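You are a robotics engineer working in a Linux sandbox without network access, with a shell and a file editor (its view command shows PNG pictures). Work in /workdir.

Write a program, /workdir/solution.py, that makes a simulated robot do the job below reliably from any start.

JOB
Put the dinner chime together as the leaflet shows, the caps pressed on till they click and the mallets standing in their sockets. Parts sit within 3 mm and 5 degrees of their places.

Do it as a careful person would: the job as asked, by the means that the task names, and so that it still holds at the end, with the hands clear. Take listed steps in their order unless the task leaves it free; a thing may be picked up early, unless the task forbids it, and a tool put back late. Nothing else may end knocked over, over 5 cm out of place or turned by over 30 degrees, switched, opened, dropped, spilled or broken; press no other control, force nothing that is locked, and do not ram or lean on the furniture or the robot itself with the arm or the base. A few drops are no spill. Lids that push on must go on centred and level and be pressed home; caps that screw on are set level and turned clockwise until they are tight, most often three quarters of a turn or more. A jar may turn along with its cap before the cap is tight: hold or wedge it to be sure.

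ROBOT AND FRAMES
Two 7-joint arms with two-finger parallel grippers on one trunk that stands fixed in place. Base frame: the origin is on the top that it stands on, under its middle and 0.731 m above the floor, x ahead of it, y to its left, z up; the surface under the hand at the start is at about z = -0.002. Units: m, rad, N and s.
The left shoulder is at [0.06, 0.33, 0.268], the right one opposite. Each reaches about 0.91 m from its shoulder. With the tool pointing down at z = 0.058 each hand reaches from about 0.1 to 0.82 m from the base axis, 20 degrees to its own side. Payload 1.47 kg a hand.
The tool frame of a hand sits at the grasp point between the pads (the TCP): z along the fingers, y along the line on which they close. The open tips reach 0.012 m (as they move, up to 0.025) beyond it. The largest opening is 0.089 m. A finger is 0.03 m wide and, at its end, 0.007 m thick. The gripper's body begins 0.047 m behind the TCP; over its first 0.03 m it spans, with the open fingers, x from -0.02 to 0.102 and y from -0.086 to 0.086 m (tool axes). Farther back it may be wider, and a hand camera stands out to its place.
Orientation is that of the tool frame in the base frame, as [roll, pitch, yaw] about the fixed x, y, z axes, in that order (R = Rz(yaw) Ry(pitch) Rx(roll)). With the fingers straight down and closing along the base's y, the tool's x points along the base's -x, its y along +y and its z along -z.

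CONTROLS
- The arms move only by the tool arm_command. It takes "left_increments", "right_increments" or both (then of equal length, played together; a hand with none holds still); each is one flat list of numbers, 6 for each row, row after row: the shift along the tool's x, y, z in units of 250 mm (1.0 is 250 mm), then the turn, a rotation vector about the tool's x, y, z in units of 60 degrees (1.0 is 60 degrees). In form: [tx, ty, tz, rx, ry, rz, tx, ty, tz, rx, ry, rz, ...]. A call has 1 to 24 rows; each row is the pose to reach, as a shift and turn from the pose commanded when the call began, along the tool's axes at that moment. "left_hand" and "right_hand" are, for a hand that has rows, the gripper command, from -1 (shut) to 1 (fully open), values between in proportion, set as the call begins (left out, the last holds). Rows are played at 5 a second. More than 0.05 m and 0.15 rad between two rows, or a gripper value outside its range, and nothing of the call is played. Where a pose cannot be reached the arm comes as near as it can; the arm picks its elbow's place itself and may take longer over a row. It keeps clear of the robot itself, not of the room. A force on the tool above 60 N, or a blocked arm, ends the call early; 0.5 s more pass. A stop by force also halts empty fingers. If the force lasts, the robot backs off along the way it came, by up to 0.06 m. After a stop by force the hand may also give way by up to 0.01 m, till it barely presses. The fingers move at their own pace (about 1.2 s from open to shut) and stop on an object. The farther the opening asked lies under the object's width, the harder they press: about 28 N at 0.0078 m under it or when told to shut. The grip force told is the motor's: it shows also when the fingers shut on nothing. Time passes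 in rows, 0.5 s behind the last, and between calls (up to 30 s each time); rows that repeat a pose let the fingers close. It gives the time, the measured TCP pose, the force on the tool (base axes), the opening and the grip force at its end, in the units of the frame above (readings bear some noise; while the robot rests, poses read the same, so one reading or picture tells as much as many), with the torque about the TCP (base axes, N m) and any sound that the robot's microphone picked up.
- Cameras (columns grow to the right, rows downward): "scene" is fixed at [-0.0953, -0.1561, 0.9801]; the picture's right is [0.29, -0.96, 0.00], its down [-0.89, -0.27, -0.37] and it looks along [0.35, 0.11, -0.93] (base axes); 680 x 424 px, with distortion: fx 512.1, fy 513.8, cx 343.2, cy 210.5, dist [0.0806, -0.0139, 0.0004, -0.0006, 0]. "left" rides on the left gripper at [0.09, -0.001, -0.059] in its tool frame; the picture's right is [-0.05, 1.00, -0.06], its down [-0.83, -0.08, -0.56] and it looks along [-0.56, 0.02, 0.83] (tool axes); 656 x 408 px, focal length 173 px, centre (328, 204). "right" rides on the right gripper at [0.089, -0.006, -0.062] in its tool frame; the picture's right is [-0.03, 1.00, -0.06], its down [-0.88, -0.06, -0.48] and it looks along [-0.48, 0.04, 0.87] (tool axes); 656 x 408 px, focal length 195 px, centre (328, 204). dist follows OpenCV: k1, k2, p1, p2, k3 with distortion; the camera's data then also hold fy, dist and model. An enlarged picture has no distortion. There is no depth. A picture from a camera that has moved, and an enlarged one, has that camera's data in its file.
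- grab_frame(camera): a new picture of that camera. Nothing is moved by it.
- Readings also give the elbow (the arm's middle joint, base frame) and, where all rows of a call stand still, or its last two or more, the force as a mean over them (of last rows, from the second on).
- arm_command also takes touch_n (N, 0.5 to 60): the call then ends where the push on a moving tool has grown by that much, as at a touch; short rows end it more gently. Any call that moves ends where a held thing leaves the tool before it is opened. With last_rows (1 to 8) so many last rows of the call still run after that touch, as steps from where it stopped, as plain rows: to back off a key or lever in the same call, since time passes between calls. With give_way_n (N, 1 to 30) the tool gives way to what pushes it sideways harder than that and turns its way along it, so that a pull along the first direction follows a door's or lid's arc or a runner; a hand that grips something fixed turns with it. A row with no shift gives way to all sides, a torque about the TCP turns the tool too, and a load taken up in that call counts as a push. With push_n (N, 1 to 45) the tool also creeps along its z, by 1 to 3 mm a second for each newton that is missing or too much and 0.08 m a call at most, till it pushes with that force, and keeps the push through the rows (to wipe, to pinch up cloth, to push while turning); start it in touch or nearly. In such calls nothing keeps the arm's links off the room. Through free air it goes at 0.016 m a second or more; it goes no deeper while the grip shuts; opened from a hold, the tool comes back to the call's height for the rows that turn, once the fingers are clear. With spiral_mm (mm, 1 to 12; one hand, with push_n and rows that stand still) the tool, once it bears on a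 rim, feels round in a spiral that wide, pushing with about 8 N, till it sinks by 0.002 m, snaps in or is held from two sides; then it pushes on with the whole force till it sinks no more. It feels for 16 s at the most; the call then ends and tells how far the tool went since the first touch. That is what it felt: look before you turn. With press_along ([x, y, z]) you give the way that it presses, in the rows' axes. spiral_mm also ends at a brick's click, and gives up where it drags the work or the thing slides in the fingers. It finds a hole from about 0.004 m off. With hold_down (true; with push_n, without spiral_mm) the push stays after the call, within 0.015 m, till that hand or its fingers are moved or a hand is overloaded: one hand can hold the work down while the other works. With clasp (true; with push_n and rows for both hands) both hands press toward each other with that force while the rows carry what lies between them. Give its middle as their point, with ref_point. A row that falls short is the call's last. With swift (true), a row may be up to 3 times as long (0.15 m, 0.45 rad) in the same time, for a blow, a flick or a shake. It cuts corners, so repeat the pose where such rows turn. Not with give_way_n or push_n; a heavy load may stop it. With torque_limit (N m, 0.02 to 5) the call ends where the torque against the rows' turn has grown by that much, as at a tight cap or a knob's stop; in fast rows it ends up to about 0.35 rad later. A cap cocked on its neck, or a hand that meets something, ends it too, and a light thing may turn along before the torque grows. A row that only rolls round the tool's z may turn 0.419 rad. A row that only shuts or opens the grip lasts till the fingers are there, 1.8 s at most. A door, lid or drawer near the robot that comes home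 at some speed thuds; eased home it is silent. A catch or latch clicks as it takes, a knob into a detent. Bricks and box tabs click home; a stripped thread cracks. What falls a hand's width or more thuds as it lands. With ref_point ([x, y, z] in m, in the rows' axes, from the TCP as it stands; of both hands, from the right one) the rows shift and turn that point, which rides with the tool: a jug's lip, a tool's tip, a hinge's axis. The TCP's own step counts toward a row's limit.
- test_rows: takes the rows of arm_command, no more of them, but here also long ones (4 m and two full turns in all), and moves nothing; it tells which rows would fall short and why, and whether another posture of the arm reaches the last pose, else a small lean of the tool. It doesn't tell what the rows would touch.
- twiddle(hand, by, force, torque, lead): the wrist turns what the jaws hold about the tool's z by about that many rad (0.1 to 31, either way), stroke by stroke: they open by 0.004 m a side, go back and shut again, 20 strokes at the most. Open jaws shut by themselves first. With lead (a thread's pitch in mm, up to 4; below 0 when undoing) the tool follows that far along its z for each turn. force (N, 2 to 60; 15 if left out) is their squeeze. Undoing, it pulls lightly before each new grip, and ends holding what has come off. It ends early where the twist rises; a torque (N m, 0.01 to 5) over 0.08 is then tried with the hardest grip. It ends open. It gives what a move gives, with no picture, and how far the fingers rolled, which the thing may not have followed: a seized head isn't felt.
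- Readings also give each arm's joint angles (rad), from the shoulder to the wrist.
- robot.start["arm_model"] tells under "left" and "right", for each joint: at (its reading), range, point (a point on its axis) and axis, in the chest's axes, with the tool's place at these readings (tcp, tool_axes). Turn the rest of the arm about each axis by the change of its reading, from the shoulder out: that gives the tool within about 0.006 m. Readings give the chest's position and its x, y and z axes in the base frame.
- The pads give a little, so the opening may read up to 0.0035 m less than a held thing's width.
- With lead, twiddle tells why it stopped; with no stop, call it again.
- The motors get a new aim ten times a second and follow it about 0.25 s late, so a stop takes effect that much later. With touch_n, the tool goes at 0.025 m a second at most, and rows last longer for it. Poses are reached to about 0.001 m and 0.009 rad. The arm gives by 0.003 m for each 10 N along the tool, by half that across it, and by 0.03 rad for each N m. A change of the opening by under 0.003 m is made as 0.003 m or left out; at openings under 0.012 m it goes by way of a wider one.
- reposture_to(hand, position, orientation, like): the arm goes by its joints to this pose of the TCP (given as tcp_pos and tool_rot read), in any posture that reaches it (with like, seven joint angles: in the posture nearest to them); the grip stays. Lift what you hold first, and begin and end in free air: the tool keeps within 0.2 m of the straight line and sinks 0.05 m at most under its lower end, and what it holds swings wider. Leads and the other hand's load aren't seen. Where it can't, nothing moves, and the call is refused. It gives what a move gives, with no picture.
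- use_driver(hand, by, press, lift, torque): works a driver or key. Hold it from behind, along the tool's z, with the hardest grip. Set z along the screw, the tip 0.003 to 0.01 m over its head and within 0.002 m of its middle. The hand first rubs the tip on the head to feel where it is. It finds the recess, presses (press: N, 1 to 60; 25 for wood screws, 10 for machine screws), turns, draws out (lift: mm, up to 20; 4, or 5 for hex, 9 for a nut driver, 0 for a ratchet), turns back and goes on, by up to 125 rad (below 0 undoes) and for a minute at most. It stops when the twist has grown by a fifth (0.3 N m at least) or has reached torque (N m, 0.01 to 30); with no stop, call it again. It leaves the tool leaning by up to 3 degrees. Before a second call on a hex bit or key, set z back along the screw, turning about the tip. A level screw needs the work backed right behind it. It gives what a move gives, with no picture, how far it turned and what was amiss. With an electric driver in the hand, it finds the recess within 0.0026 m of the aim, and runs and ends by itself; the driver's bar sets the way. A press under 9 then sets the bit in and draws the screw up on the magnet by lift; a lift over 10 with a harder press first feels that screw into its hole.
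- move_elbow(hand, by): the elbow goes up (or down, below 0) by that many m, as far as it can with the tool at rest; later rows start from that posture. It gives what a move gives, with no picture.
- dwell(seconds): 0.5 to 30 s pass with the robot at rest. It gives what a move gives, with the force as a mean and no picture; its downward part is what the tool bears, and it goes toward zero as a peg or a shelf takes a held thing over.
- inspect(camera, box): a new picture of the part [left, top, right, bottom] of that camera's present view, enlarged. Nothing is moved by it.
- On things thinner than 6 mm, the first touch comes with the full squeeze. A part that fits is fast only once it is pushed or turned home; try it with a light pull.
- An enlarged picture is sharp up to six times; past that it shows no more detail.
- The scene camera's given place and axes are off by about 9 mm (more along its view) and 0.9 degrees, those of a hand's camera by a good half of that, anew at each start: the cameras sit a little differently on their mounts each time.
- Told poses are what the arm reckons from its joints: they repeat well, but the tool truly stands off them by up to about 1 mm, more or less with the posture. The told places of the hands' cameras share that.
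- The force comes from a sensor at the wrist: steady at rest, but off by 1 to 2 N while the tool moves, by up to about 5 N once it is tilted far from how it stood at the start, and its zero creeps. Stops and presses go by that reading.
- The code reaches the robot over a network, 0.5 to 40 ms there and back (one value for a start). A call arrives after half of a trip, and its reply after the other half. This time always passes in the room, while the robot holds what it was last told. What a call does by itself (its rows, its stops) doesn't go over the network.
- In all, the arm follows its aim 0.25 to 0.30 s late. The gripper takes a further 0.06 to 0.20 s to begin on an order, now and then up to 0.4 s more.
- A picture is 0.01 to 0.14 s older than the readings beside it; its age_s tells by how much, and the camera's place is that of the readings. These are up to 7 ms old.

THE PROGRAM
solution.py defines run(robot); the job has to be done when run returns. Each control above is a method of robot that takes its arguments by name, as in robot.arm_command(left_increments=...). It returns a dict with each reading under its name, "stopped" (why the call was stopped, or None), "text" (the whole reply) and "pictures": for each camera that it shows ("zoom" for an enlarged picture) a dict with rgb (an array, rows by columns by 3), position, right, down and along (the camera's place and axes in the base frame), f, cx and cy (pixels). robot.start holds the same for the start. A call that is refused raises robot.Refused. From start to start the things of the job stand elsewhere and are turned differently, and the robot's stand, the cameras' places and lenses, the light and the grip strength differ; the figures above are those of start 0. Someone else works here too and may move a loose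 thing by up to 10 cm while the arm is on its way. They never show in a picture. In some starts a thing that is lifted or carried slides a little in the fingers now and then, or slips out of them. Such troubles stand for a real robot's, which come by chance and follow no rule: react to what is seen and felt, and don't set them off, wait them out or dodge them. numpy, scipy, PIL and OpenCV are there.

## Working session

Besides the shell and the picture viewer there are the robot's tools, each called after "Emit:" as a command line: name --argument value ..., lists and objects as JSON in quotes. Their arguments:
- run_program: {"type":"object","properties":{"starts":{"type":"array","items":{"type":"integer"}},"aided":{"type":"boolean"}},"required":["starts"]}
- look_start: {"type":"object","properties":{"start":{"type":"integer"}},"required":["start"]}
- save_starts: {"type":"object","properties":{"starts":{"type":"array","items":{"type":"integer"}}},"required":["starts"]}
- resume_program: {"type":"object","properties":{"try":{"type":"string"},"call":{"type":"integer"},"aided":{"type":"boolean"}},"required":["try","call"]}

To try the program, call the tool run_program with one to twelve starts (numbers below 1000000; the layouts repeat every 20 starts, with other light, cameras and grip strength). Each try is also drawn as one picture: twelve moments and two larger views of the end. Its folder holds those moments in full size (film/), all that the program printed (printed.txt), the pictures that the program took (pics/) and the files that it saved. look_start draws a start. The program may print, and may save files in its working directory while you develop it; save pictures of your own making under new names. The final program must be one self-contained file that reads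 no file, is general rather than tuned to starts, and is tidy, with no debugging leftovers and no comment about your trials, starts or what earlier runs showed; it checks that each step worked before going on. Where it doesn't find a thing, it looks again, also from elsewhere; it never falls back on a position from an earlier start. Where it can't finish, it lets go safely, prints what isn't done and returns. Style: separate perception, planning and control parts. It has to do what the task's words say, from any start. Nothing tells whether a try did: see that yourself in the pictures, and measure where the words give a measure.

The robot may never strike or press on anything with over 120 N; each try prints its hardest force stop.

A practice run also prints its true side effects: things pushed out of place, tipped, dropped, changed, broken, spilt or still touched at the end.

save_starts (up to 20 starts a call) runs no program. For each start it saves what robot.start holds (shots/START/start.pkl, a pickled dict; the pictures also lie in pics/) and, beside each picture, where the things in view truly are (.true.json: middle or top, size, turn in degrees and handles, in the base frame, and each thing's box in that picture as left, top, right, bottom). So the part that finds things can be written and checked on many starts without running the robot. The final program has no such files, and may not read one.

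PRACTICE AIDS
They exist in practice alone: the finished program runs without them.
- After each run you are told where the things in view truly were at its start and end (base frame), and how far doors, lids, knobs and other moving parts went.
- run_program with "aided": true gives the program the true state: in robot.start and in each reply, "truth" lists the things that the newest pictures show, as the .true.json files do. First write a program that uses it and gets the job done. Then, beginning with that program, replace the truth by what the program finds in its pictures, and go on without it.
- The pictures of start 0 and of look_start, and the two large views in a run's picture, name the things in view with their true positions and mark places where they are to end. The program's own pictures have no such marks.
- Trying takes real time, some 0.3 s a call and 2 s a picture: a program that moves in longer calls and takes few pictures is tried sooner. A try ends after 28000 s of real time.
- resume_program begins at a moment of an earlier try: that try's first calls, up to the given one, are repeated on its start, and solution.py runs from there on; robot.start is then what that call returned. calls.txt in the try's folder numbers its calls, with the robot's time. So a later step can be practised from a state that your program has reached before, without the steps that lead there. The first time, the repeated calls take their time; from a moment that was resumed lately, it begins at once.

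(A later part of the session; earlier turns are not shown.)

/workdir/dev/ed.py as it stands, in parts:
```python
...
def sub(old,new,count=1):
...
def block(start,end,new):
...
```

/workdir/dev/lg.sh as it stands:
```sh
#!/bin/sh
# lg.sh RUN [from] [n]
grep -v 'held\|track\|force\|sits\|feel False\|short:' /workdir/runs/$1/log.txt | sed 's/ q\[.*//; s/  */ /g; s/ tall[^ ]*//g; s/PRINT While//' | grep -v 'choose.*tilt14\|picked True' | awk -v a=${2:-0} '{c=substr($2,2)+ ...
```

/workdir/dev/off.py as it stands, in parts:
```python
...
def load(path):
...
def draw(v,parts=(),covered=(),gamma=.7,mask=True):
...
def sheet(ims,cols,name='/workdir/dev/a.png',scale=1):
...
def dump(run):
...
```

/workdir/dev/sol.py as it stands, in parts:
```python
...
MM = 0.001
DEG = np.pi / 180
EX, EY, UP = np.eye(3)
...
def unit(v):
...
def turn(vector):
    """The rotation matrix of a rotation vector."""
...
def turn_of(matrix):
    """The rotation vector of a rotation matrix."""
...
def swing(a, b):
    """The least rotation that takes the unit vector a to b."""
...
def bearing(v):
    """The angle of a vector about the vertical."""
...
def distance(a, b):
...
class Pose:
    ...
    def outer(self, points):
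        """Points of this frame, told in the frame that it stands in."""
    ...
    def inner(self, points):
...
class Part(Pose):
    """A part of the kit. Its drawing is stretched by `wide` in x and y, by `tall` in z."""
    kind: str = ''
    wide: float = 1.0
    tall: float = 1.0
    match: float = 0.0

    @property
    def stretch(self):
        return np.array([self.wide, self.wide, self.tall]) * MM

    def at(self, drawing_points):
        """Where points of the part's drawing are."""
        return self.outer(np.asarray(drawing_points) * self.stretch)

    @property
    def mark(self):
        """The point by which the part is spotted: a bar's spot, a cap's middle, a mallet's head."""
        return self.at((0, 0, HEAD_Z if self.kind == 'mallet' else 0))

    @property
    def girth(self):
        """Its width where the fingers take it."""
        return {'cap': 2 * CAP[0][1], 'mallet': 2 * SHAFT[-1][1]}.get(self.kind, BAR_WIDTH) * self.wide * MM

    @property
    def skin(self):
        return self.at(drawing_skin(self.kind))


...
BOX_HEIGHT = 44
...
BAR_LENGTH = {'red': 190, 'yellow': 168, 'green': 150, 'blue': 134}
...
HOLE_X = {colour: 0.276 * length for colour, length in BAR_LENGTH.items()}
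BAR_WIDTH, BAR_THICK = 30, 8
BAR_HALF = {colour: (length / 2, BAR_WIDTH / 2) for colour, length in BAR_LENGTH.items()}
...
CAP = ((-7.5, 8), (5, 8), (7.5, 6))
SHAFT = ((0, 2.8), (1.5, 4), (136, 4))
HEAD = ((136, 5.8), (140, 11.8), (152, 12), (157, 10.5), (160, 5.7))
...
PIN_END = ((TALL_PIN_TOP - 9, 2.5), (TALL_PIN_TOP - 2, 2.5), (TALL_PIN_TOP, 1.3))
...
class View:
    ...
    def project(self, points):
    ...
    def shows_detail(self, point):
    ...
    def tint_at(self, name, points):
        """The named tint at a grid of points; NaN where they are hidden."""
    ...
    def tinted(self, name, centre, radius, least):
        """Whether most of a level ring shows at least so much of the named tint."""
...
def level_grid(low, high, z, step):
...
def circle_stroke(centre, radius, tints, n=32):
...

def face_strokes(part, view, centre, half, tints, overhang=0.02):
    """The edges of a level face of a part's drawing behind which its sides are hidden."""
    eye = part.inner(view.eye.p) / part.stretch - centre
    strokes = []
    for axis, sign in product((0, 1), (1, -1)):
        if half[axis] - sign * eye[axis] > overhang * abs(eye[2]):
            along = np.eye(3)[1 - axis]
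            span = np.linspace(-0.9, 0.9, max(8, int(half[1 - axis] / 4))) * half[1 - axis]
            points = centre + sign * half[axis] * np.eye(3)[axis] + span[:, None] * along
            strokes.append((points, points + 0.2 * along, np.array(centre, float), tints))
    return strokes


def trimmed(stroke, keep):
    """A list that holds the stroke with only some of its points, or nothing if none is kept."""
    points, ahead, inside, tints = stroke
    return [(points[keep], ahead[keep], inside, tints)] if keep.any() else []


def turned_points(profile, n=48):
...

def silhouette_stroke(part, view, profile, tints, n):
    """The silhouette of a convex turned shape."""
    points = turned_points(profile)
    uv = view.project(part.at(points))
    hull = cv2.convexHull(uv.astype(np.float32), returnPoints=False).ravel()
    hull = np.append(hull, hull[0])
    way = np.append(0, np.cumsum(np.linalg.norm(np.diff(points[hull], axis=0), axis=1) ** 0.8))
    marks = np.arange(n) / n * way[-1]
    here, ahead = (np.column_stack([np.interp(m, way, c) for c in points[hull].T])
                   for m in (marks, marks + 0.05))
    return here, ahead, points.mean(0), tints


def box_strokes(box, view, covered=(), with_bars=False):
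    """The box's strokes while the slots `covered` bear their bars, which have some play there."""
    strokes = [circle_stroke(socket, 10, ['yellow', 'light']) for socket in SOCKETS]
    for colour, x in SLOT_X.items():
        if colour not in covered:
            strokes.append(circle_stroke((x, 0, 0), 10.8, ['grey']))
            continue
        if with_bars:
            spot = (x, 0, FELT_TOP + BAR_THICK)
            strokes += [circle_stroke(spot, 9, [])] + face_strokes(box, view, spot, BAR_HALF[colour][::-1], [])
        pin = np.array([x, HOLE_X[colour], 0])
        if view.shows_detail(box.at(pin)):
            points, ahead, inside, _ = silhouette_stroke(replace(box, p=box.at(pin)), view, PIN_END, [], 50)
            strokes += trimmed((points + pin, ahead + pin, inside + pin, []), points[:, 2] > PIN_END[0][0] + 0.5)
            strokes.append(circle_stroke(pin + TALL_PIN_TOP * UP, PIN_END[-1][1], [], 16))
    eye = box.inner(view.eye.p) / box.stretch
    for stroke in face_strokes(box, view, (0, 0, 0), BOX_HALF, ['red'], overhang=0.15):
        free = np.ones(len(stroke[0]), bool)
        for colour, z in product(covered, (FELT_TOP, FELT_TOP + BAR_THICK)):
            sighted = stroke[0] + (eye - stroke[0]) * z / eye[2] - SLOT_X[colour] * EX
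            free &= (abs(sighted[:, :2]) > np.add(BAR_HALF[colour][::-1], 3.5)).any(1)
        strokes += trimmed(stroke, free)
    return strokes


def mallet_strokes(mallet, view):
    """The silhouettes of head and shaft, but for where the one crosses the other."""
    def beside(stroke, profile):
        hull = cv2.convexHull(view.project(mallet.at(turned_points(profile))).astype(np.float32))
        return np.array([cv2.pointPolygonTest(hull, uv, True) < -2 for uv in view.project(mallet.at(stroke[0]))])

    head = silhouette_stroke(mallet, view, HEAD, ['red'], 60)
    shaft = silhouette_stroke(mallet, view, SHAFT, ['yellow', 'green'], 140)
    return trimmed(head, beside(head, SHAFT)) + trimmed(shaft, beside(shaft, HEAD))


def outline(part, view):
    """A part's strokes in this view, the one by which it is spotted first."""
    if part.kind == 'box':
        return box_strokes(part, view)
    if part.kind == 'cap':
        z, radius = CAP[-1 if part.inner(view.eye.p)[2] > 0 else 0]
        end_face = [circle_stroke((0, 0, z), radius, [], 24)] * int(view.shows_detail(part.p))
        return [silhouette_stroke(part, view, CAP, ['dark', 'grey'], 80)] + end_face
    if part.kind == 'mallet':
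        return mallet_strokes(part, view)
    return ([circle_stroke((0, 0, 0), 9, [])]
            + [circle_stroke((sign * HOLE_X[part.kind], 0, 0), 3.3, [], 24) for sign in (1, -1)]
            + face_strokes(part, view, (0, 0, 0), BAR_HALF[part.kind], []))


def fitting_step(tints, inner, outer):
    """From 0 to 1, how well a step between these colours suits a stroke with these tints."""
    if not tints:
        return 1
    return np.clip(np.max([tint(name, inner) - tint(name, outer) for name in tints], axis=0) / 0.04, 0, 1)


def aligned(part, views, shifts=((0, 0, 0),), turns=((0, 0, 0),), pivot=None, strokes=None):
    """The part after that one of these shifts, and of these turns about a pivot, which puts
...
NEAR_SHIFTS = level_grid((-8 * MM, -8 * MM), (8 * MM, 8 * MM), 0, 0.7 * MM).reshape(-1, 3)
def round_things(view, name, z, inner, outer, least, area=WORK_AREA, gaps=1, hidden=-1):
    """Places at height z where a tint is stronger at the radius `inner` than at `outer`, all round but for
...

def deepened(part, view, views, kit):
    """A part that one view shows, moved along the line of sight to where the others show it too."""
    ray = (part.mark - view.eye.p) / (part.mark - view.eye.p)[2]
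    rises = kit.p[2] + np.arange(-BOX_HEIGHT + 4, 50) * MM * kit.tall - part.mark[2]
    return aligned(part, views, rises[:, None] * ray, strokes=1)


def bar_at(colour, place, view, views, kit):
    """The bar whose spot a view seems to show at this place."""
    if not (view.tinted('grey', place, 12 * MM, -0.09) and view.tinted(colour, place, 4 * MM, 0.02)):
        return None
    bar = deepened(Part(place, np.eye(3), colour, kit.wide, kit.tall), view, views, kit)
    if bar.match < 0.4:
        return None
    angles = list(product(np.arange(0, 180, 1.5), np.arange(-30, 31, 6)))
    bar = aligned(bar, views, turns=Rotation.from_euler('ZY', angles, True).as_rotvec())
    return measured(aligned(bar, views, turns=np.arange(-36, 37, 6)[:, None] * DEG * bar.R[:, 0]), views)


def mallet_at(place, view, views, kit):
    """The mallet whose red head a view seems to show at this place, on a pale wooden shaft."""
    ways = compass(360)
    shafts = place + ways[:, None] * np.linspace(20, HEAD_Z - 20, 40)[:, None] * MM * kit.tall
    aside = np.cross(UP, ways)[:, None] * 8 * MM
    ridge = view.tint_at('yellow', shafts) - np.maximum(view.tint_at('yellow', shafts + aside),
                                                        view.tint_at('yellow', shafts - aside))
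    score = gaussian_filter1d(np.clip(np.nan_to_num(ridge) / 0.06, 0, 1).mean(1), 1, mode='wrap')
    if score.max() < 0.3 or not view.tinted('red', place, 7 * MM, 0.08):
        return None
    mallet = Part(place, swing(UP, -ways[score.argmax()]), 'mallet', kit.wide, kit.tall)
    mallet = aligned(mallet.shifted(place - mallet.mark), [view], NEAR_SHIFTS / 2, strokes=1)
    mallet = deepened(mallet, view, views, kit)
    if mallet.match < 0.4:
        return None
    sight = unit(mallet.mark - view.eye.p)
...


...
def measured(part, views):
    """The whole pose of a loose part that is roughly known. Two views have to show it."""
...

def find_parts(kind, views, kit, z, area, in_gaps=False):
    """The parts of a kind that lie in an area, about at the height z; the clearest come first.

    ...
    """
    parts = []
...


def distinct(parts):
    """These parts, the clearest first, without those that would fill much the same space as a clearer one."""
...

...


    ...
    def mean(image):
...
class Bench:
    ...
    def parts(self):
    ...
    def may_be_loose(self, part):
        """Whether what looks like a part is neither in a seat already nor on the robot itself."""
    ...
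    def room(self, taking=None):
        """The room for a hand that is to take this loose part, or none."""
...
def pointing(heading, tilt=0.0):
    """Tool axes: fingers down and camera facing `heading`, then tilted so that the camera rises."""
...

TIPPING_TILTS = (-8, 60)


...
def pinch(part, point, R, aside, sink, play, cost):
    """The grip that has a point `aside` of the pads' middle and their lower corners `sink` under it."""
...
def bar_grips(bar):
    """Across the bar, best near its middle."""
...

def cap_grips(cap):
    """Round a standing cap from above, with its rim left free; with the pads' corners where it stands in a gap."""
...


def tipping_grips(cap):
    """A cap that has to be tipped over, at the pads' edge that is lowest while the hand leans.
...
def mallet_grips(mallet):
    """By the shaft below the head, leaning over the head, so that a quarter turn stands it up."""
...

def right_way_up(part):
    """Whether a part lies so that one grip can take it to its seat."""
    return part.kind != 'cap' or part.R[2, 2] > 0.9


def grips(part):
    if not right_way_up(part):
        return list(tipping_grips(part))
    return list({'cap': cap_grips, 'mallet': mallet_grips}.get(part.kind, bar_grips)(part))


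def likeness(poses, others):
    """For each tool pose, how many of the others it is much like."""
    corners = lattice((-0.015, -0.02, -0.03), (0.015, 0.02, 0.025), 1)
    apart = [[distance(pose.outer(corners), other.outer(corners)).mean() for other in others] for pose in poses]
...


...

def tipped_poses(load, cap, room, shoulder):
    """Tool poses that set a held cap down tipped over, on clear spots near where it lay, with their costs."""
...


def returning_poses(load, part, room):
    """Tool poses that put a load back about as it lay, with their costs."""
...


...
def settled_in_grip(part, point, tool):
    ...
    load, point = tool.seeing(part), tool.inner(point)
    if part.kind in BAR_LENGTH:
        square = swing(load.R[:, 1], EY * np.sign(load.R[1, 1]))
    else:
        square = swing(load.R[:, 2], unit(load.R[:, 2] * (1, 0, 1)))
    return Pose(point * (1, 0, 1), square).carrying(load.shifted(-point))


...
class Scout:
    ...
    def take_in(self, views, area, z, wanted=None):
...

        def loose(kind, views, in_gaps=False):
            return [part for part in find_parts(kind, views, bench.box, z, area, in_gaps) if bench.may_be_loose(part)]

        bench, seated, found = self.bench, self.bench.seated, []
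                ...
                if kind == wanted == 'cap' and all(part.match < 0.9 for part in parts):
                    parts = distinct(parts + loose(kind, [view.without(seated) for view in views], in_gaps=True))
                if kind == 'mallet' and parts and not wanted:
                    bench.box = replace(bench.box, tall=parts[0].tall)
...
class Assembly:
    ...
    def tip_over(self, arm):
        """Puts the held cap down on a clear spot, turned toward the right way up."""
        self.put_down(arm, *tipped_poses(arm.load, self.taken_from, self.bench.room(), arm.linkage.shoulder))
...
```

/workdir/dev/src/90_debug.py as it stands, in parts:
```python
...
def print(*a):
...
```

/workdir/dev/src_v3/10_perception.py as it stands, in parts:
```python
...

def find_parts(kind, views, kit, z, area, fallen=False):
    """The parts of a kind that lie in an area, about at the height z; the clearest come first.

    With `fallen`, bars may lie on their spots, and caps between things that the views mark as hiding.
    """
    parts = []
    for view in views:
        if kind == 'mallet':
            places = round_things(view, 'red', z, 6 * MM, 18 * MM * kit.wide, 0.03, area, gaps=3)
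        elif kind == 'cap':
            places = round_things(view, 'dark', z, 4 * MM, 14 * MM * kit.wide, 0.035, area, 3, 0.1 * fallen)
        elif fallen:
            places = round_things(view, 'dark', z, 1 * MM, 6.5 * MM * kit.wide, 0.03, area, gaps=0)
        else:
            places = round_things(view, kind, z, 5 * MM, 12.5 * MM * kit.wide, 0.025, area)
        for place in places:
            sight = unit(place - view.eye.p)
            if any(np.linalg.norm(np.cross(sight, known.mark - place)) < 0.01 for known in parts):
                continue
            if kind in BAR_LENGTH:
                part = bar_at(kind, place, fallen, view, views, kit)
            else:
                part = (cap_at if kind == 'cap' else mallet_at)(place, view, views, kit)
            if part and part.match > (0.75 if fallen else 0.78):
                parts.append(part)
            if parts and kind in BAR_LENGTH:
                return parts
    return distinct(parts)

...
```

View /workdir/dev/a.png

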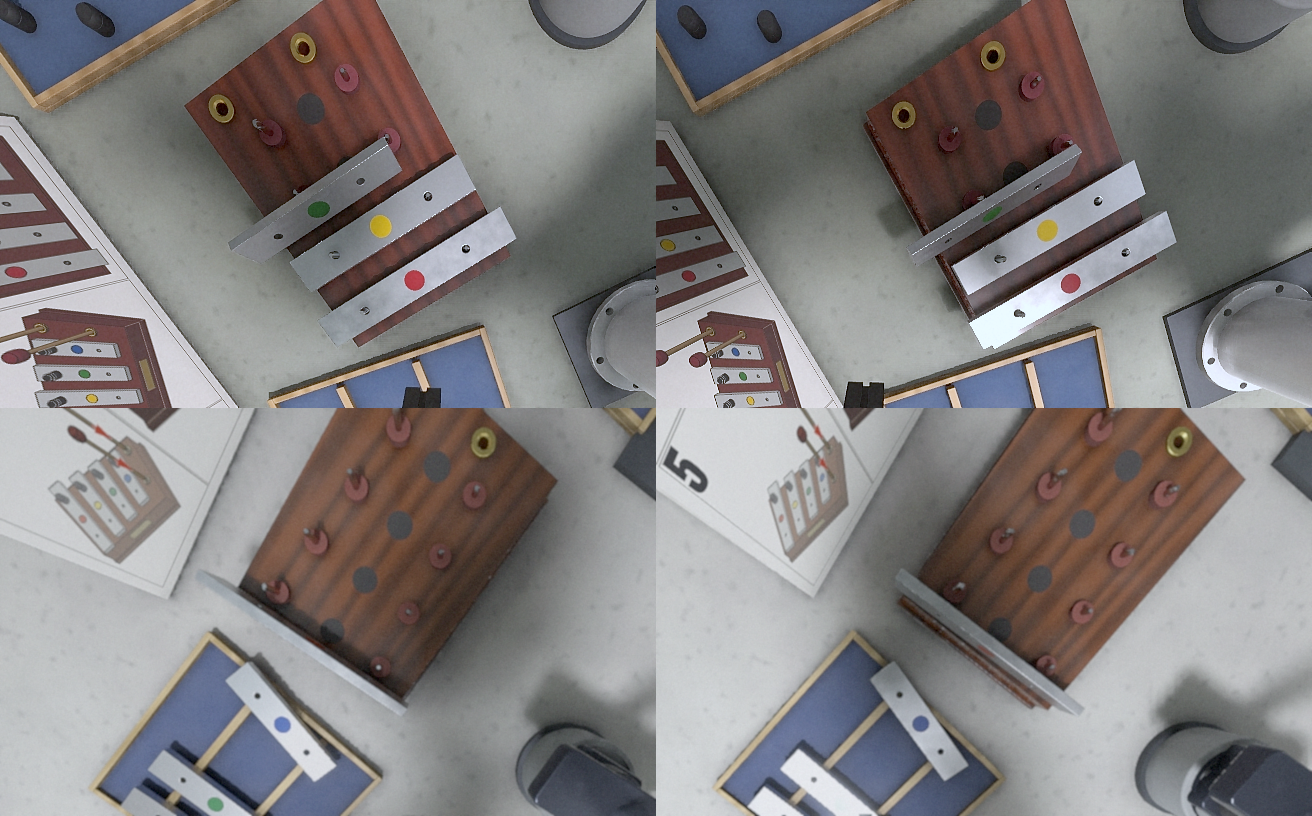

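```bash
cd /workdir/dev; cat > e50.py <<'E'
from ed import *
sub('''    """A part of the kit. Its drawing is stretched by `wide` in x and y, by `tall` in z."""
''','''    """A part of the kit. Its drawing is stretched by `wide` in x and y, by `tall` in z.

    `match` tells how well the pictures bear its pose out. A bar that has fallen may stand `on_edge`, its y up.
    """
''')
sub('''    match: float = 0.0

''','''    match: float = 0.0
    on_edge: bool = False

''')
sub('''        """Its width where the fingers take it."""
''','''        """Its width where the fingers take it."""
        if self.on_edge:
            return BAR_THICK * self.tall * MM
''')
sub('''def silhouette_stroke(part, view, profile, tints, n):
    """The silhouette of a convex turned shape."""
    points = turned_points(profile)
''','''def silhouette_stroke(part, view, points, tints, n):
    """The silhouette of the convex shape that these drawing points span."""
''')
sub('''            points, ahead, inside, _ = silhouette_stroke(replace(box, p=box.at(pin)), view, PIN_END, [], 50)
            strokes += trimmed((points + pin, ahead + pin, inside + pin, []), points[:, 2] > PIN_END[0][0] + 0.5)
''','''            end = silhouette_stroke(box, view, pin + turned_points(PIN_END), [], 50)
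            strokes += trimmed(end, end[0][:, 2] > PIN_END[0][0] + 0.5)
''')
sub("silhouette_stroke(mallet, view, HEAD,","silhouette_stroke(mallet, view, turned_points(HEAD),")
sub("silhouette_stroke(mallet, view, SHAFT,","silhouette_stroke(mallet, view, turned_points(SHAFT),")
block('def outline(part, view):','def fitting_step(','''def cap_strokes(cap, view):
    z, radius = CAP[-1 if cap.inner(view.eye.p)[2] > 0 else 0]
    end_face = [circle_stroke((0, 0, z), radius, [], 24)] * int(view.shows_detail(cap.p))
    return [silhouette_stroke(cap, view, turned_points(CAP), ['dark', 'grey'], 80)] + end_face


def bar_strokes(bar, view):
    x, y = BAR_HALF[bar.kind]
    if bar.on_edge:
        facing = unit(bar.inner(view.eye.p))[2]
        spot = [circle_stroke((0, 0, -BAR_THICK * (facing < 0)), 9, [bar.kind])] * int(abs(facing) > 0.3)
        corners = np.array(list(product((-x, x), (-y, y), (-BAR_THICK, 0))))
        return spot + [silhouette_stroke(bar, view, corners, [], 100)]
    holes = [circle_stroke((sign * HOLE_X[bar.kind], 0, 0), 3.3, [], 24) for sign in (1, -1)]
    return [circle_stroke((0, 0, 0), 9, [])] + holes + face_strokes(bar, view, (0, 0, 0), (x, y), [])


def outline(part, view):
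    """A part's strokes in this view, the one by which it is spotted first."""
    return {'box': box_strokes, 'cap': cap_strokes, 'mallet': mallet_strokes}.get(part.kind, bar_strokes)(part, view)


''')
block('def deepened(','def bar_at(','''def deepened(part, view, views, kit, turns=((0, 0, 0),), strokes=1):
    """A part that one view shows, moved along the line of sight to where the others show it too."""
    ray = (part.mark - view.eye.p) / (part.mark - view.eye.p)[2]
    rises = kit.p[2] + np.arange(-BOX_HEIGHT + 4, 50) * MM * kit.tall - part.mark[2]
    return aligned(part, views, rises[:, None] * ray, turns, strokes=strokes)


''')
sub('''def mallet_at(place,''','''def bar_on_edge_at(colour, place, view, views, kit):
    """The bar, standing or leaning on a long edge, whose spot a view seems to show at this place."""
    if not view.tinted(colour, place, 2 * MM, 0.02):
        return None
    bar = Part(place, swing(UP, unit(view.eye.p - place)), colour, kit.wide, kit.tall)
    angles = product(bearing(view.eye.p - place) / DEG + np.arange(-30, 210, 1.5), range(-16, 17, 8), range(42, 91, 12))
    bar = aligned(bar, [view], turns=turn_of(Rotation.from_euler('ZYX', list(angles), True).as_matrix() @ bar.R.T))
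    if np.mean(view.tint_at('grey', bar.at([np.outer((-28, -22, -16, 16, 22, 28), EX)])) > -0.09) < 0.8:
        return None
    bar = aligned(replace(bar, on_edge=True), [view], NEAR_SHIFTS / 2)
    for step in (4 * DEG, 1.5 * DEG):
        axes = np.array([bar.R[:, 0], unit(np.cross(bar.R[:, 0], view.eye.p - bar.p))])
        bar = deepened(bar, view, views, kit, list(product(range(-6, 7, 2), range(-2, 3))) @ axes * step, None)
    return measured(bar, views)


def mallet_at(place,''')
block('def find_parts(','def distinct(','''def find_parts(kind, views, kit, z, area, fallen=False):
    """The parts of a kind that lie in an area, about at the height z; the clearest come first.

    With `fallen`, bars stand on their edges, and caps may lie between things that the views mark as hiding.
    """
    if kind == 'mallet':
        part_at, name, radii, least, gaps = mallet_at, 'red', (6, 18), 0.03, 3
    elif kind == 'cap':
        part_at, name, radii, least, gaps = cap_at, 'dark', (4, 14), 0.035, 3
    elif fallen:
        part_at, name, radii, least, gaps = partial(bar_on_edge_at, kind), kind, (2, 14), 0.04, 6
    else:
        part_at, name, radii, least, gaps = partial(bar_at, kind), kind, (5, 12.5), 0.025, 1
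    parts, (inner, outer) = [], np.multiply(radii, (MM, MM * kit.wide))
    for view in views:
        for place in round_things(view, name, z, inner, outer, least, area, gaps, 0.1 * fallen):
            sight = unit(place - view.eye.p)
            if any(np.linalg.norm(np.cross(sight, known.mark - place)) < 0.01 for known in parts):
                continue
            part = part_at(place, view, views, kit)
            if part and part.match > (0.75 if fallen else 0.78):
                parts.append(part)
            if parts and kind in BAR_LENGTH:
                return parts
    return distinct(parts)


''')
E
python e50.py; cat > t59.py <<'E'
from off import *
import re,sol
CASES=[('037_start163','green'),('037_start166','red')]
def rounds(run):
    L=open(f'/workdir/runs/{run}/log.txt').readlines()
    i=[k for k,l in enumerate(L) if 'HARNESS' in l][-1]
    return [(int(re.search(r' v(\d+)',l)[1]),np.array(re.search(r'\[(.*?)\]',l)[1].split(),float)/1000) for l in L[i:] if 'ROUND' in l]
if __name__=='__main__':
  for run,col in CASES:
    d,cams,V=dump(run); R=rounds(run)
    T=np.array([t for t in V[R[0][0]].truth if t['name'].startswith(col+' spot')][0]['centre'])
    for k,place in R[:17]:
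        views=[V[k-2],V[k-1],V[k]]; kit=views[0].box; z=kit.at((0,0,-44))[2]+.025
        area=np.array([place[:2]-.19,place[:2]+.19]); t=time.time()
        cand=[]
        for v in views:
            P=round_things(v,col,z,2*MM,14*MM,0.04,area,6,0.1)
            e=np.linalg.norm(np.cross(unit(P-v.eye.p),T-P),axis=1) if len(P) else np.ones(1)
            cand.append((int(e.argmin()) if e.min()<0.007 else None,len(P)))
        f=find_parts(col,views,kit,z,area,True)
        print(k,cand,[(round(p.match,2),((p.at((0,0,-4))-T)*1000).round(1),round(np.degrees(np.arccos(p.R[2,2])))) for p in f],f'{time.time()-t:.0f}s')
E
python t59.py
```

```text
101 [(0, 14), (1, 14), (0, 14)] [(0.95, array([-1.1,  0.5, -0.1]), 63)] 1s
104 [(None, 14), (None, 14), (None, 14)] [] 0s
107 [(None, 14), (None, 14), (None, 14)] [] 0s
110 [(0, 14), (1, 14), (0, 14)] [(1.0, array([-0.8,  0.3,  0.8]), 63)] 1s
113 [(0, 14), (None, 14), (0, 14)] [] 0s
116 [(None, 14), (None, 14), (None, 14)] [] 0s
119 [(None, 14), (None, 14), (None, 14)] [] 0s
122 [(None, 14), (None, 14), (None, 14)] [] 0s
125 [(None, 14), (None, 14), (None, 14)] [] 0s
128 [(None, 14), (None, 14), (None, 14)] [] 0s
131 [(None, 14), (None, 14), (None, 14)] [] 0s
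134 [(0, 14), (0, 14), (0, 14)] [(0.99, array([-0.7,  0.2,  0.7]), 63)] 2s
137 [(0, 14), (None, 14), (0, 14)] [] 1s
140 [(None, 14), (None, 14), (None, 14)] [] 0s
143 [(None, 14), (None, 14), (None, 14)] [] 0s
146 [(None, 14), (None, 14), (None, 14)] [] 0s
149 [(None, 14), (None, 14), (None, 14)] [] 0s
45 [(None, 14), (2, 14), (None, 14)] [(0.8, array([  3.4,  -7.2, -34.9]), 86)] 1s
48 [(None, 14), (None, 14), (None, 14)] [] 3s
51 [(None, 14), (None, 14), (None, 14)] [] 2s
54 [(0, 14), (None, 14), (3, 14)] [] 6s
57 [(0, 14), (None, 14), (None, 14)] [] 6s
60 [(9, 14), (None, 14), (None, 14)] [] 15s
63 [(1, 14), (0, 14), (0, 14)] [] 5s
66 [(None, 14), (None, 14), (None, 14)] [] 5s
69 [(None, 14), (None, 14), (None, 14)] [] 4s
72 [(None, 14), (None, 14), (None, 14)] [] 3s
75 [(None, 14), (None, 14), (None, 14)] [] 2s
78 [(0, 14), (None, 14), (0, 14)] [] 6s
81 [(0, 14), (6, 14), (None, 14)] [(0.87, array([ 0.6, -0.6, -0.3]), 87)] 1s
84 [(None, 14), (9, 14), (0, 14)] [] 12s
87 [(3, 14), (0, 14), (0, 14)] [] 4s
90 [(None, 14), (None, 14), (None, 14)] [] 3s
93 [(None, 14), (None, 14), (None, 14)] [] 5s
```

```bash
cd /workdir/dev; cat > t60.py <<'E'
from t59 import *
run,col=CASES[1]
d,cams,V=dump(run); R=dict(rounds(run))
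T=np.array([t for t in V[45].truth if t['name'].startswith(col+' spot')][0]['centre'])
views=[V[79],V[80],V[81]]; kit=views[0].box; z=kit.at((0,0,-44))[2]+.025
true=find_parts(col,views,kit,z,np.array([R[81][:2]-.19,R[81][:2]+.19]),True)[0]
steps=[]
a0=sol.aligned
def al(*a,**k):
    r=a0(*a,**k); steps.append(r); return r
sol.aligned=al
def desc(p): return 'None' if p is None else f'm{p.match:.2f} {((p.at((0,0,-4))-T)*1000).round()} roll{np.degrees(np.arccos(p.R[2,2])):.0f} pitch{np.degrees(np.arcsin(p.R[2,0])):.0f} yaw{(yaw(p)-yaw(true)+90)%180-90:.0f}'
ims=[]
def crop(v,im):
    c=v.project(T); M=np.array([[2,0,220-2*c[0]],[0,2,150-2*c[1]]]); return cv2.warpAffine(im,M,(440,300))
for k in (45,54,63,87):
    views=[V[k-2],V[k-1],V[k]]; area=np.array([R[k][:2]-.19,R[k][:2]+.19]); print(k,'from truth',desc(measured(true,views)))
    for v in views:
        P=round_things(v,col,z,2*MM,14*MM,0.04,area,6,0.1)
        e=np.linalg.norm(np.cross(unit(P-v.eye.p),T-P),axis=1); r=None
        if e.min()<0.007:
            steps.clear(); r=bar_on_edge_at(col,P[e.argmin()],v,views,kit)
            print('  ',v.k,' | '.join(desc(p) for p in steps[:1]+steps[2:]+[r])); r=r or steps and steps[0] or None
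        ims.append(crop(v,draw(v,[r])))
sheet(ims,3)
E
python t60.py
```

```text
45 from truth m0.98 [ 0. -0. -0.] roll90 pitch0 yaw-2
   44 m0.76 [ -6.  11. -37.] roll90 pitch-8 yaw-4 | m0.59 [-2. -1. -2.] roll114 pitch-15 yaw-1 | m0.57 [ -7.   7. -29.] roll105 pitch-18 yaw0 | m0.64 [ -8.   7. -26.] roll103 pitch-16 yaw1
54 from truth m0.97 [ 0. -0.  0.] roll89 pitch-0 yaw-2
   52 m0.68 [  3. -17. -37.] roll90 pitch16 yaw0 | m0.59 [ 1. -0.  2.] roll91 pitch20 yaw-2 | m0.50 [ 1. -0.  2.] roll91 pitch21 yaw-3 | m0.65 [0. 0. 2.] roll91 pitch21 yaw-3
   54 m0.72 [-23.  -4. -39.] roll66 pitch8 yaw21 | m0.45 [ 2. 11.  6.] roll75 pitch16 yaw22 | m0.52 [-30.  -6. -47.] roll66 pitch19 yaw22 | m0.39 [-29.  -6. -46.] roll66 pitch19 yaw23
63 from truth m0.88 [ 0. -0.  0.] roll90 pitch-3 yaw-2
   61 m0.90 [  6.  -5. -38.] roll78 pitch16 yaw-0 | m0.59 [  8.  -6. -42.] roll56 pitch16 yaw-0 | m0.58 [  8.  -6. -42.] roll56 pitch16 yaw-0 | m0.58 [  7.  -5. -41.] roll55 pitch15 yaw0
   62 m0.79 [ 25.  19. -37.] roll90 pitch16 yaw-10 | None
   63 m0.68 [  9.  31. -38.] roll78 pitch16 yaw16 | m0.48 [-2. -1.  1.] roll78 pitch16 yaw16 | m0.45 [ 11.  37. -44.] roll81 pitch16 yaw16 | m0.42 [  9.  35. -43.] roll81 pitch17 yaw16
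87 from truth m0.70 [ 1.  1. -1.] roll87 pitch-5 yaw-2
   85 m0.89 [ 14.   1. -37.] roll90 pitch-16 yaw0 | None
   86 m0.76 [ 28.  15. -37.] roll90 pitch8 yaw-7 | None
   87 m0.64 [ 18.  30. -37.] roll90 pitch-16 yaw-16 | None
```

View /workdir/dev/a.png

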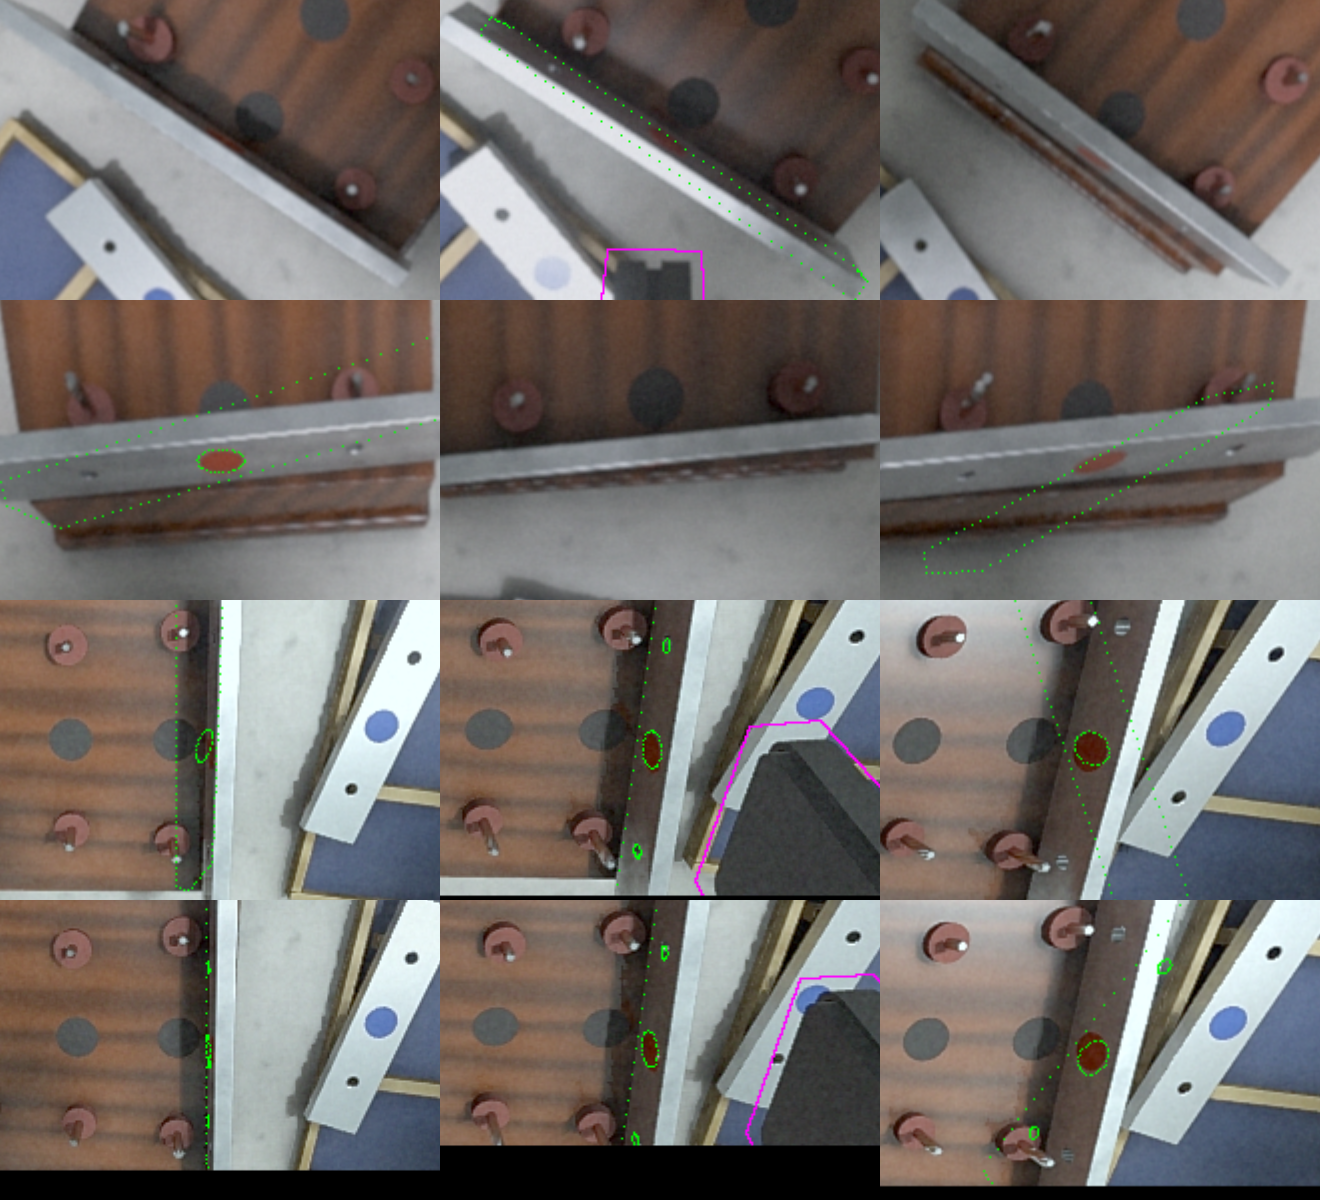

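```bash
cd /workdir/dev; cat > e51.py <<'E'
from ed import *
block('def face_strokes(','def trimmed(','''def edge_stroke(centre, outward, along, tints=()):
    """An edge of a rectangular face: its middle is `outward` of the face's centre, its ends `along` from there."""
    points = centre + outward + np.linspace(-0.9, 0.9, max(8, int(np.linalg.norm(along) / 4)))[:, None] * along
    return points, points + 0.2 * unit(along), np.array(centre, float), tints


def face_strokes(part, view, centre, half, tints, overhang=0.02):
    """The edges of a level face of a part's drawing behind which its sides are hidden."""
    eye, spans = part.inner(view.eye.p) / part.stretch - centre, np.diag([*half, 0])
    return [edge_stroke(centre, sign * spans[axis], spans[1 - axis], tints) for axis, sign in product((0, 1), (1, -1))
            if half[axis] - sign * eye[axis] > overhang * abs(eye[2])]


''')
block('def bar_strokes(','def outline(','''def bar_strokes(bar, view):
    x, y = BAR_HALF[bar.kind]
    if not bar.on_edge:
        holes = [circle_stroke((sign * HOLE_X[bar.kind], 0, 0), 3.3, [], 24) for sign in (1, -1)]
        return [circle_stroke((0, 0, 0), 9, [])] + holes + face_strokes(bar, view, (0, 0, 0), (x, y), [])
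    top = [edge_stroke((0, y, -BAR_THICK / 2), sign * a, b)
           for sign, (a, b) in product((1, -1), permutations((x * EX, BAR_THICK / 2 * UP)))]
    facing = unit(bar.inner(view.eye.p))[2]
    side = (0, 0, -BAR_THICK * (facing < 0))
    return [circle_stroke(side, 9, [bar.kind]), edge_stroke(side, -y * EY, x * EX)] * int(abs(facing) > 0.25) + top


''')
block('def bar_on_edge_at(','def mallet_at(','''def bar_on_edge_at(colour, place, view, views, kit):
    """The bar, standing or leaning on a long edge, whose spot a view seems to show at this place."""
    if not view.tinted(colour, place, 2 * MM, 0.02):
        return None
    bar = Part(place, np.eye(3), colour, kit.wide, kit.tall, on_edge=True)
    angles = product(bearing(view.eye.p - place) / DEG + np.arange(-30, 210, 1.5), range(42, 91, 12))
    bar = aligned(bar, [view], turns=Rotation.from_euler('ZX', list(angles), True).as_rotvec())
    bar = aligned(bar, [view], NEAR_SHIFTS / 2)
    if bar.match < 0.45:
        return None
    for step in (3 * DEG, 1 * DEG):
        axes = np.array([bar.R[:, 0], unit(np.cross(bar.R[:, 0], view.eye.p - bar.p)), UP])
        turns = list(product(range(-4, 5, 2), (-1, 0, 1), (-0.3, 0, 0.3))) @ axes * step
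        bar = deepened(bar, view, views, kit, turns, None)
    return measured(bar, views)


''')
sub('''def silhouette_stroke(part, view, points, tints, n):
    """The silhouette of the convex shape that these drawing points span."""
''','''def silhouette_stroke(part, view, profile, tints, n, foot=(0, 0, 0)):
    """The silhouette of a convex turned shape, whose axis stands at `foot` in the part's drawing."""
    points = turned_points(profile) + foot
''')
sub("silhouette_stroke(box, view, pin + turned_points(PIN_END), [], 50)","silhouette_stroke(box, view, PIN_END, [], 50, pin)")
for n in ('HEAD','SHAFT','CAP'): sub(f"view, turned_points({n}), [",f"view, {n}, [")
E
python e51.py; sed -i 's/R\[:17\]/R[:25]/; s/        print(k,cand/        if f or any(c[0] is not None for c in cand): print(k,[c[0] for c in cand]/' t59.py; python t59.py
```

```text
101 [0, 1, 0] [(0.95, array([-1.3,  0.5, -0. ]), 64)] 1s
110 [0, 1, 0] [(0.98, array([-0.8,  0.3,  0.8]), 64)] 1s
113 [0, None, 0] [(0.96, array([-1.4,  0.3,  0.2]), 62)] 1s
134 [0, 0, 0] [(0.97, array([-0.7,  0.2,  0.7]), 64)] 1s
137 [0, None, 0] [(0.93, array([-1.6,  0. ,  0.2]), 62)] 1s
158 [0, None, 0] [(0.92, array([-0.6,  0.4,  0.3]), 65)] 1s
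161 [0, None, 1] [(0.95, array([-1.6,  0.1,  0.7]), 63)] 1s
45 [None, 2, None] [(0.94, array([ 0.1, -0. , -0.7]), 90)] 3s
54 [0, None, 3] [(0.96, array([ 0.2, -0.3, -0.2]), 91)] 1s
57 [0, None, None] [(0.97, array([ 0.5, -0.7, -0.3]), 92)] 1s
60 [9, None, None] [] 14s
63 [1, 0, 0] [(1.0, array([ 0.4, -0.2,  0.4]), 91)] 4s
78 [0, None, 0] [(0.97, array([ 0.2, -0.5, -0.7]), 91)] 1s
81 [0, 6, None] [(0.95, array([ 0.3, -0.2,  0.2]), 91)] 1s
84 [None, 9, 0] [(0.97, array([ 0.3, -0.1,  0.4]), 90)] 7s
87 [3, 0, 0] [(0.99, array([0.5, 0.1, 0.1]), 90)] 2s
102 [5, None, 0] [(0.97, array([-0.1, -0.4, -0.8]), 91)] 3s
105 [0, None, None] [(0.99, array([-0.1, -0.3, -0. ]), 91)] 1s
108 [None, 3, None] [(0.99, array([ 0.3, -0.2,  0.1]), 90)] 4s
111 [0, 0, None] [(0.99, array([ 0.1, -0.1,  0.5]), 91)] 1s
114 [None, None, None] [(0.85, array([ -48. , -412.6,  -56.6]), 82)] 3s
117 [None, None, None] [(0.79, array([ -59.9, -411.2,  -58. ]), 85)] 6s
```

```bash
cd /workdir/dev; cat > e52.py <<'E'
from ed import *
sub('''        bar = deepened(bar, view, views, kit, turns, None)
    return measured(bar, views)
''','''        bar = deepened(bar, view, views, kit, turns, None)
    bar = measured(bar, views)
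    top = bar.at([[(x, BAR_WIDTH / 2, -BAR_THICK / 2) for x in range(-60, 61, 10)]])
    return bar if sum(np.mean(other.tint_at('grey', top) > -0.07) > 0.7 for other in views) > 1 else None
''')
sub('''    return measured(aligned(bar, views, turns=np.arange(-36, 37, 6)[:, None] * DEG * bar.R[:, 0]), views)
''','''    bar = measured(aligned(bar, views, turns=np.arange(-42, 43, 6)[:, None] * DEG * bar.R[:, 0]), views)
    return bar if abs(bar.R[2, 1]) < np.sin(45 * DEG) else None
''')
sub('''def cap_grips(cap):''','''def edge_grips(bar):
    """By the faces of a bar on edge. The fingers may lean less than it does, and then stand it up."""
    lean = turn_of(swing(UP, bar.R[:, 1]))
    places = (0, *np.outer((1, -1), (14, 28, 42)).ravel())
    for flip, share, along, sink, play in product((0, np.pi), (1, 0.6, 0.2), places, (10, 6, 3), (8, 5)):
        R = turn(share * lean) @ pointing(bearing(bar.R[:, 0]) + flip)
        yield pinch(bar, bar.at((along, BAR_WIDTH / 2 - 6, -BAR_THICK / 2)), R, 0, sink * MM, play * MM,
                    15 * (1 - share) * np.linalg.norm(lean) + abs(along) / 4 + 10 - sink + 2 * (8 - play))


def cap_grips(cap):''')
block('def right_way_up(','def likeness(','''def right_way_up(part):
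    """Whether a part lies so that one grip can take it to its seat."""
    return part.R[2, 2] > 0.9 if part.kind == 'cap' else not part.on_edge


def grips(part):
    if part.kind == 'mallet':
        return list(mallet_grips(part))
    if part.kind == 'cap':
        return list(cap_grips(part) if right_way_up(part) else tipping_grips(part))
    return list(bar_grips(part) if right_way_up(part) else edge_grips(part))


''')
block('def tipped_poses(','def returning_poses(','''def tipped_poses(load, part, room, shoulder):
    """Tool poses that set a load down tipped over, on clear spots near where it lay, with their costs."""
    floor = room.coarse.heights.min()
    spots = level_grid((0.12, -0.42), (0.5, 0.43), floor + 2 * MM, 0.02).reshape(-1, 3)
    spots = spots[distance(spots, part.p) < 0.24]
    aloof = 15 * distance(spots, part.p) + 200 * np.maximum(0, 0.23 - distance(spots[:, :2], shoulder[:2]))
    leans = np.outer(TIPPING_TILTS, EY) if part.kind == 'cap' else np.outer(TIPPING_ROLLS, EX)
    poses, costs = [], []
    for heading, lean in product(range(0, 360, 20), leans):
        R = pointing(heading * DEG) @ turn(lean * DEG)
        skin = load.skin[::37] @ R.T
        foot = np.append(skin[:, :2].mean(0), skin[:, 2].min())
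        for spot, cost in zip(spots, aloof):
            depths = np.max([relief.depths(Pose(spot, np.eye(3)), (skin - foot) * (1, 1, 0), (0.012, 0.02, 0.028))
                             for relief in (room.coarse, room.rough, room.posts)], axis=0)
            poses.append(Pose(spot + 2 * MM * UP - foot, R))
            costs.append(cost + (depths > 0) @ (100, 5, 2) + 100 * (depths[0] > 0.016)
                         + 60 * (1 - (R @ load.R)[2, 2]) * (part.kind == 'cap'))
    best = np.argsort(costs)[:500]
    return [poses[k] for k in best], np.array(costs)[best]


''')
sub("TIPPING_TILTS = (-8, 60)\n","TIPPING_TILTS, TIPPING_ROLLS = (-8, 60), (-35, 35)\n")
sub('''    if part.kind in BAR_LENGTH:
        square = swing(load.R[:, 1], EY * np.sign(load.R[1, 1]))
''','''    if part.kind in BAR_LENGTH:
        across = load.R[:, 2 if part.on_edge else 1]
        square = swing(across, EY * np.sign(across[1]))
''')
sub("Puts the held cap down on a clear spot","Puts the load down on a clear spot")
sub('''        def loose(kind, views, in_gaps=False):
            return [part for part in find_parts(kind, views, bench.box, z, area, in_gaps) if bench.may_be_loose(part)]
''','''        def loose(kind, views, fallen=False):
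            return [part for part in find_parts(kind, views, bench.box, z, area, fallen) if bench.may_be_loose(part)]
''')
sub('''for view in views], in_gaps=True))
''','''for view in views], fallen=True))
                elif kind == wanted != 'mallet' and not parts:
                    again = [measured(part, views) for part in bench.loose if part.on_edge and part.kind == kind]
                    parts = [part for part in again if part.match > 0.85] or loose(kind, views, fallen=True)
''')
E
python e52.py; python t59.py | tail -4; grep -n "HARNESS" ../runs/037_start166/log.txt; grep -A3 "slipped" ../runs/037_start166/log.txt | cut -c1-120 | head -4;  grep -A3 "green bar: it has slipped" ../runs/037_start163/log.txt | cut -c1-120 | head -4
```

```text
102 [5, None, 0] [(0.97, array([-0.1, -0.4, -0.8]), 91)] 3s
105 [0, None, None] [(0.99, array([-0.1, -0.3, -0. ]), 91)] 0s
108 [None, 3, None] [] 11s
111 [0, 0, None] [(0.99, array([ 0.1, -0.1,  0.5]), 91)] 1s
25: 215.4 c130 v42 HARNESS drop red [-103.2    4.2   67.8]
 223.1 c134 v42 PRINT While fitting the red bar: it has slipped out of the fingers.
 223.1 c135 v42  choose left cost1.8 rank0 [322.9 139.  234.4] h120 tilt14 roll0 top234 q[ 0.9 -0.1  0.1  2.5  0.   0.8 
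 231.6 c141 v45 ROUND [287.2  11.8 126.9] []
 231.6 c142 v45  choose left cost3.1 rank0 [459.4 379.8 250.2] h80 tilt0 roll0 top250 q[ 1.  -0.8 -0.4  2.7 -0.2  0.9 -0
 628.1 c383 v98 PRINT While fitting the green bar: it has slipped out of the fingers.
 628.1 c384 v98  choose left cost2.2 rank0 [412.7 110.4 247.1] h60 tilt14 roll0 top247 q[ 0.7 -0.3  0.1  2.7  0.1  0.8  
 638.6 c391 v101 ROUND [289.6  92.1 129.8] []
 638.6 c392 v101  choose left cost2.9 rank0 [454.4 328.6 259. ] h60 tilt0 roll0 top259 q[ 1.4 -0.3 -0.9  2.2  0.   1.1 -
```

```bash
cd /workdir/dev; sed "s/= KINDS/= [], 'cap'/" harness2.py > end.py; python resume.py 037_start166 134 end.py
```

```text
239458 []
```

Emit:
resume_program --try "037_start166" --call 134 --aided true

```text
start 166: the program ran to its end; ended at 469 s after 147 calls; force stops 0; side effects: none; picture: runs/038_start166/film.png
truly, at the start (base frame, m): chime box middle [0.274, -0.091, 0.029], turned -95.0 degrees; red spot tone bar middle [0.304, 0.176, 0.01], turned 78.0 degrees; yellow spot tone bar middle [0.317, 0.282, 0.01], turned 80.0 degrees; green spot tone bar middle [0.315, 0.227, 0.01], turned 78.0 degrees; blue spot tone bar middle [0.291, 0.109, 0.01], turned 67.0 degrees; chime mallet middle [0.244, -0.393, 0.011], turned -94.0 degrees; chime mallet middle [0.24, -0.448, 0.011], turned -94.0 degrees; bar cap middle [0.171, -0.329, 0.006], turned -27.0 degrees; bar cap middle [0.216, -0.327, 0.006], turned -79.0 degrees; bar cap middle [0.264, -0.268, 0.0], turned 144.0 degrees; bar cap middle [0.347, -0.352, 0.006], turned -47.0 degrees; leaflet middle [0.541, -0.16, 0.126], turned -93.0 degrees; yellow t-shirt middle [0.381, -0.645, 0.03], its own corners (two of the hem, then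 the upper outer ends) [[0.382, -0.562, -0.003], [0.385, -0.639, -0.003], [0.273, -0.69, -0.003], [0.466, -0.594, -0.003]], the middle of its top edge [0.351, -0.732, 0.001], 20% lying open; clothes basket middle [0.371, -0.642, 0.034], turned 176.0 degrees; bar tray middle [0.309, 0.202, -0.001], turned -102.0 degrees
truly, at the end (base frame, m): chime box middle [0.274, -0.091, 0.029], turned -95.0 degrees; red spot tone bar middle [0.282, -0.002, 0.049], turned -95.0 degrees; yellow spot tone bar middle [0.278, -0.054, 0.049], turned 85.0 degrees; green spot tone bar middle [0.273, -0.106, 0.049], turned 85.0 degrees; blue spot tone bar middle [0.269, -0.157, 0.049], turned 85.0 degrees; chime mallet middle [0.244, -0.393, 0.011], turned -94.0 degrees; chime mallet middle [0.24, -0.448, 0.011], turned -94.0 degrees; bar cap middle [0.171, -0.329, 0.006], turned -27.0 degrees; bar cap middle [0.216, -0.327, 0.006], turned -79.0 degrees; bar cap middle [0.264, -0.268, 0.0], turned 144.0 degrees; bar cap middle [0.347, -0.352, 0.006], turned -47.0 degrees; bar tray middle [0.309, 0.202, -0.001], turned -102.0 degrees; mallet tray middle [0.251, -0.394, 0.002], turned -94.0 degrees; leaflet middle [0.541, -0.16, 0.126], turned -93.0 degrees; yellow t-shirt middle [0.381, -0.645, 0.03], its own corners (two of the hem, then the upper outer ends) [[0.382, -0.562, -0.003], [0.385, -0.639, -0.003], [0.273, -0.69, -0.003], [0.466, -0.594, -0.003]], the middle of its top edge [0.351, -0.732, 0.001], 20% lying open; clothes basket middle [0.371, -0.642, 0.034], turned 176.0 degrees
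CRASH SystemError('end of the practice')
clock 469 calls 281 views 37 cpu 21
```

```bash
cd /workdir/dev; ./lg.sh 038_start166 0 20 150; python resume.py 037_start163 383 end.py
```

```text
 c143 v2 examine None
 c150 v5 ROUND [304. 176.2 13.7] ['red m0.99 at[286.3 22.3 53.3] err[0. 0. 0.3] tilt90.3/90 dyaw43.5']
 c157 v8 examine red m0.98 at[286.5 22.1 52.7] err[ 0.2 -0.2 -0.3] tilt90.0/90 dyaw43.5
 c157 v8 tight 0.0
 c158 v8 choose left cost0.7 rank0 [286.2 17.8 76.5] h-3 tilt-0 roll0 top162
 c161 v9 hover True red m0.97 at[286.4 22.2 52.7] err[ 0.2 -0.1 -0.3] tilt90.0/90 dyaw43.5
 c166 v9 choose left cost20.5 rank0 [133.2 64.2 29.3] h100 tilt0 roll35 top172
 c170 v9 feel True of-40.0 z25.3 w8.4 F[-0.3 -0.1 0.1]
 c172 v9 SET DOWN
 c173 v9 choose left cost6.1 rank0 [109. 122.4 144.2] h180 tilt-20 roll0 top144
 c180 v12 examine red m0.99 at[118.3 62.1 -0.2] err[ 0.3 0.1 -0.5] tilt0.2/0 dyaw0.3
 c180 v12 tight 5.0
 c181 v12 choose left cost19.0 rank0 [118.4 62.1 18. ] h100 tilt0 roll0 top144
 c186 v13 hover True red m1.00 at[118.6 61.9 -0.2] err[ 0.6 -0.1 -0.5] tilt0.2/0 dyaw0.2
 c191 v13 choose left cost1.1 rank0 [282.7 -1.6 101.3] h175 tilt0 roll0 top125
 c198 v15 feel True of-31.1 z70.9 w30.0 F[ 0.2 0.1 -0.1]
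 c200 v15 SEATED the red bar
 c207 v18 examine yellow m0.98 at[316.6 281.6 13.3] err[-0.4 -0.4 -1. ] tilt0.1/0 dyaw-0.2
 c207 v18 tight 0.0
 c208 v18 choose left cost7.3 rank0 [316.5 281.6 31.6] h170 tilt0 roll-0 top117
286086 ['the red bar', 'the yellow bar']
```

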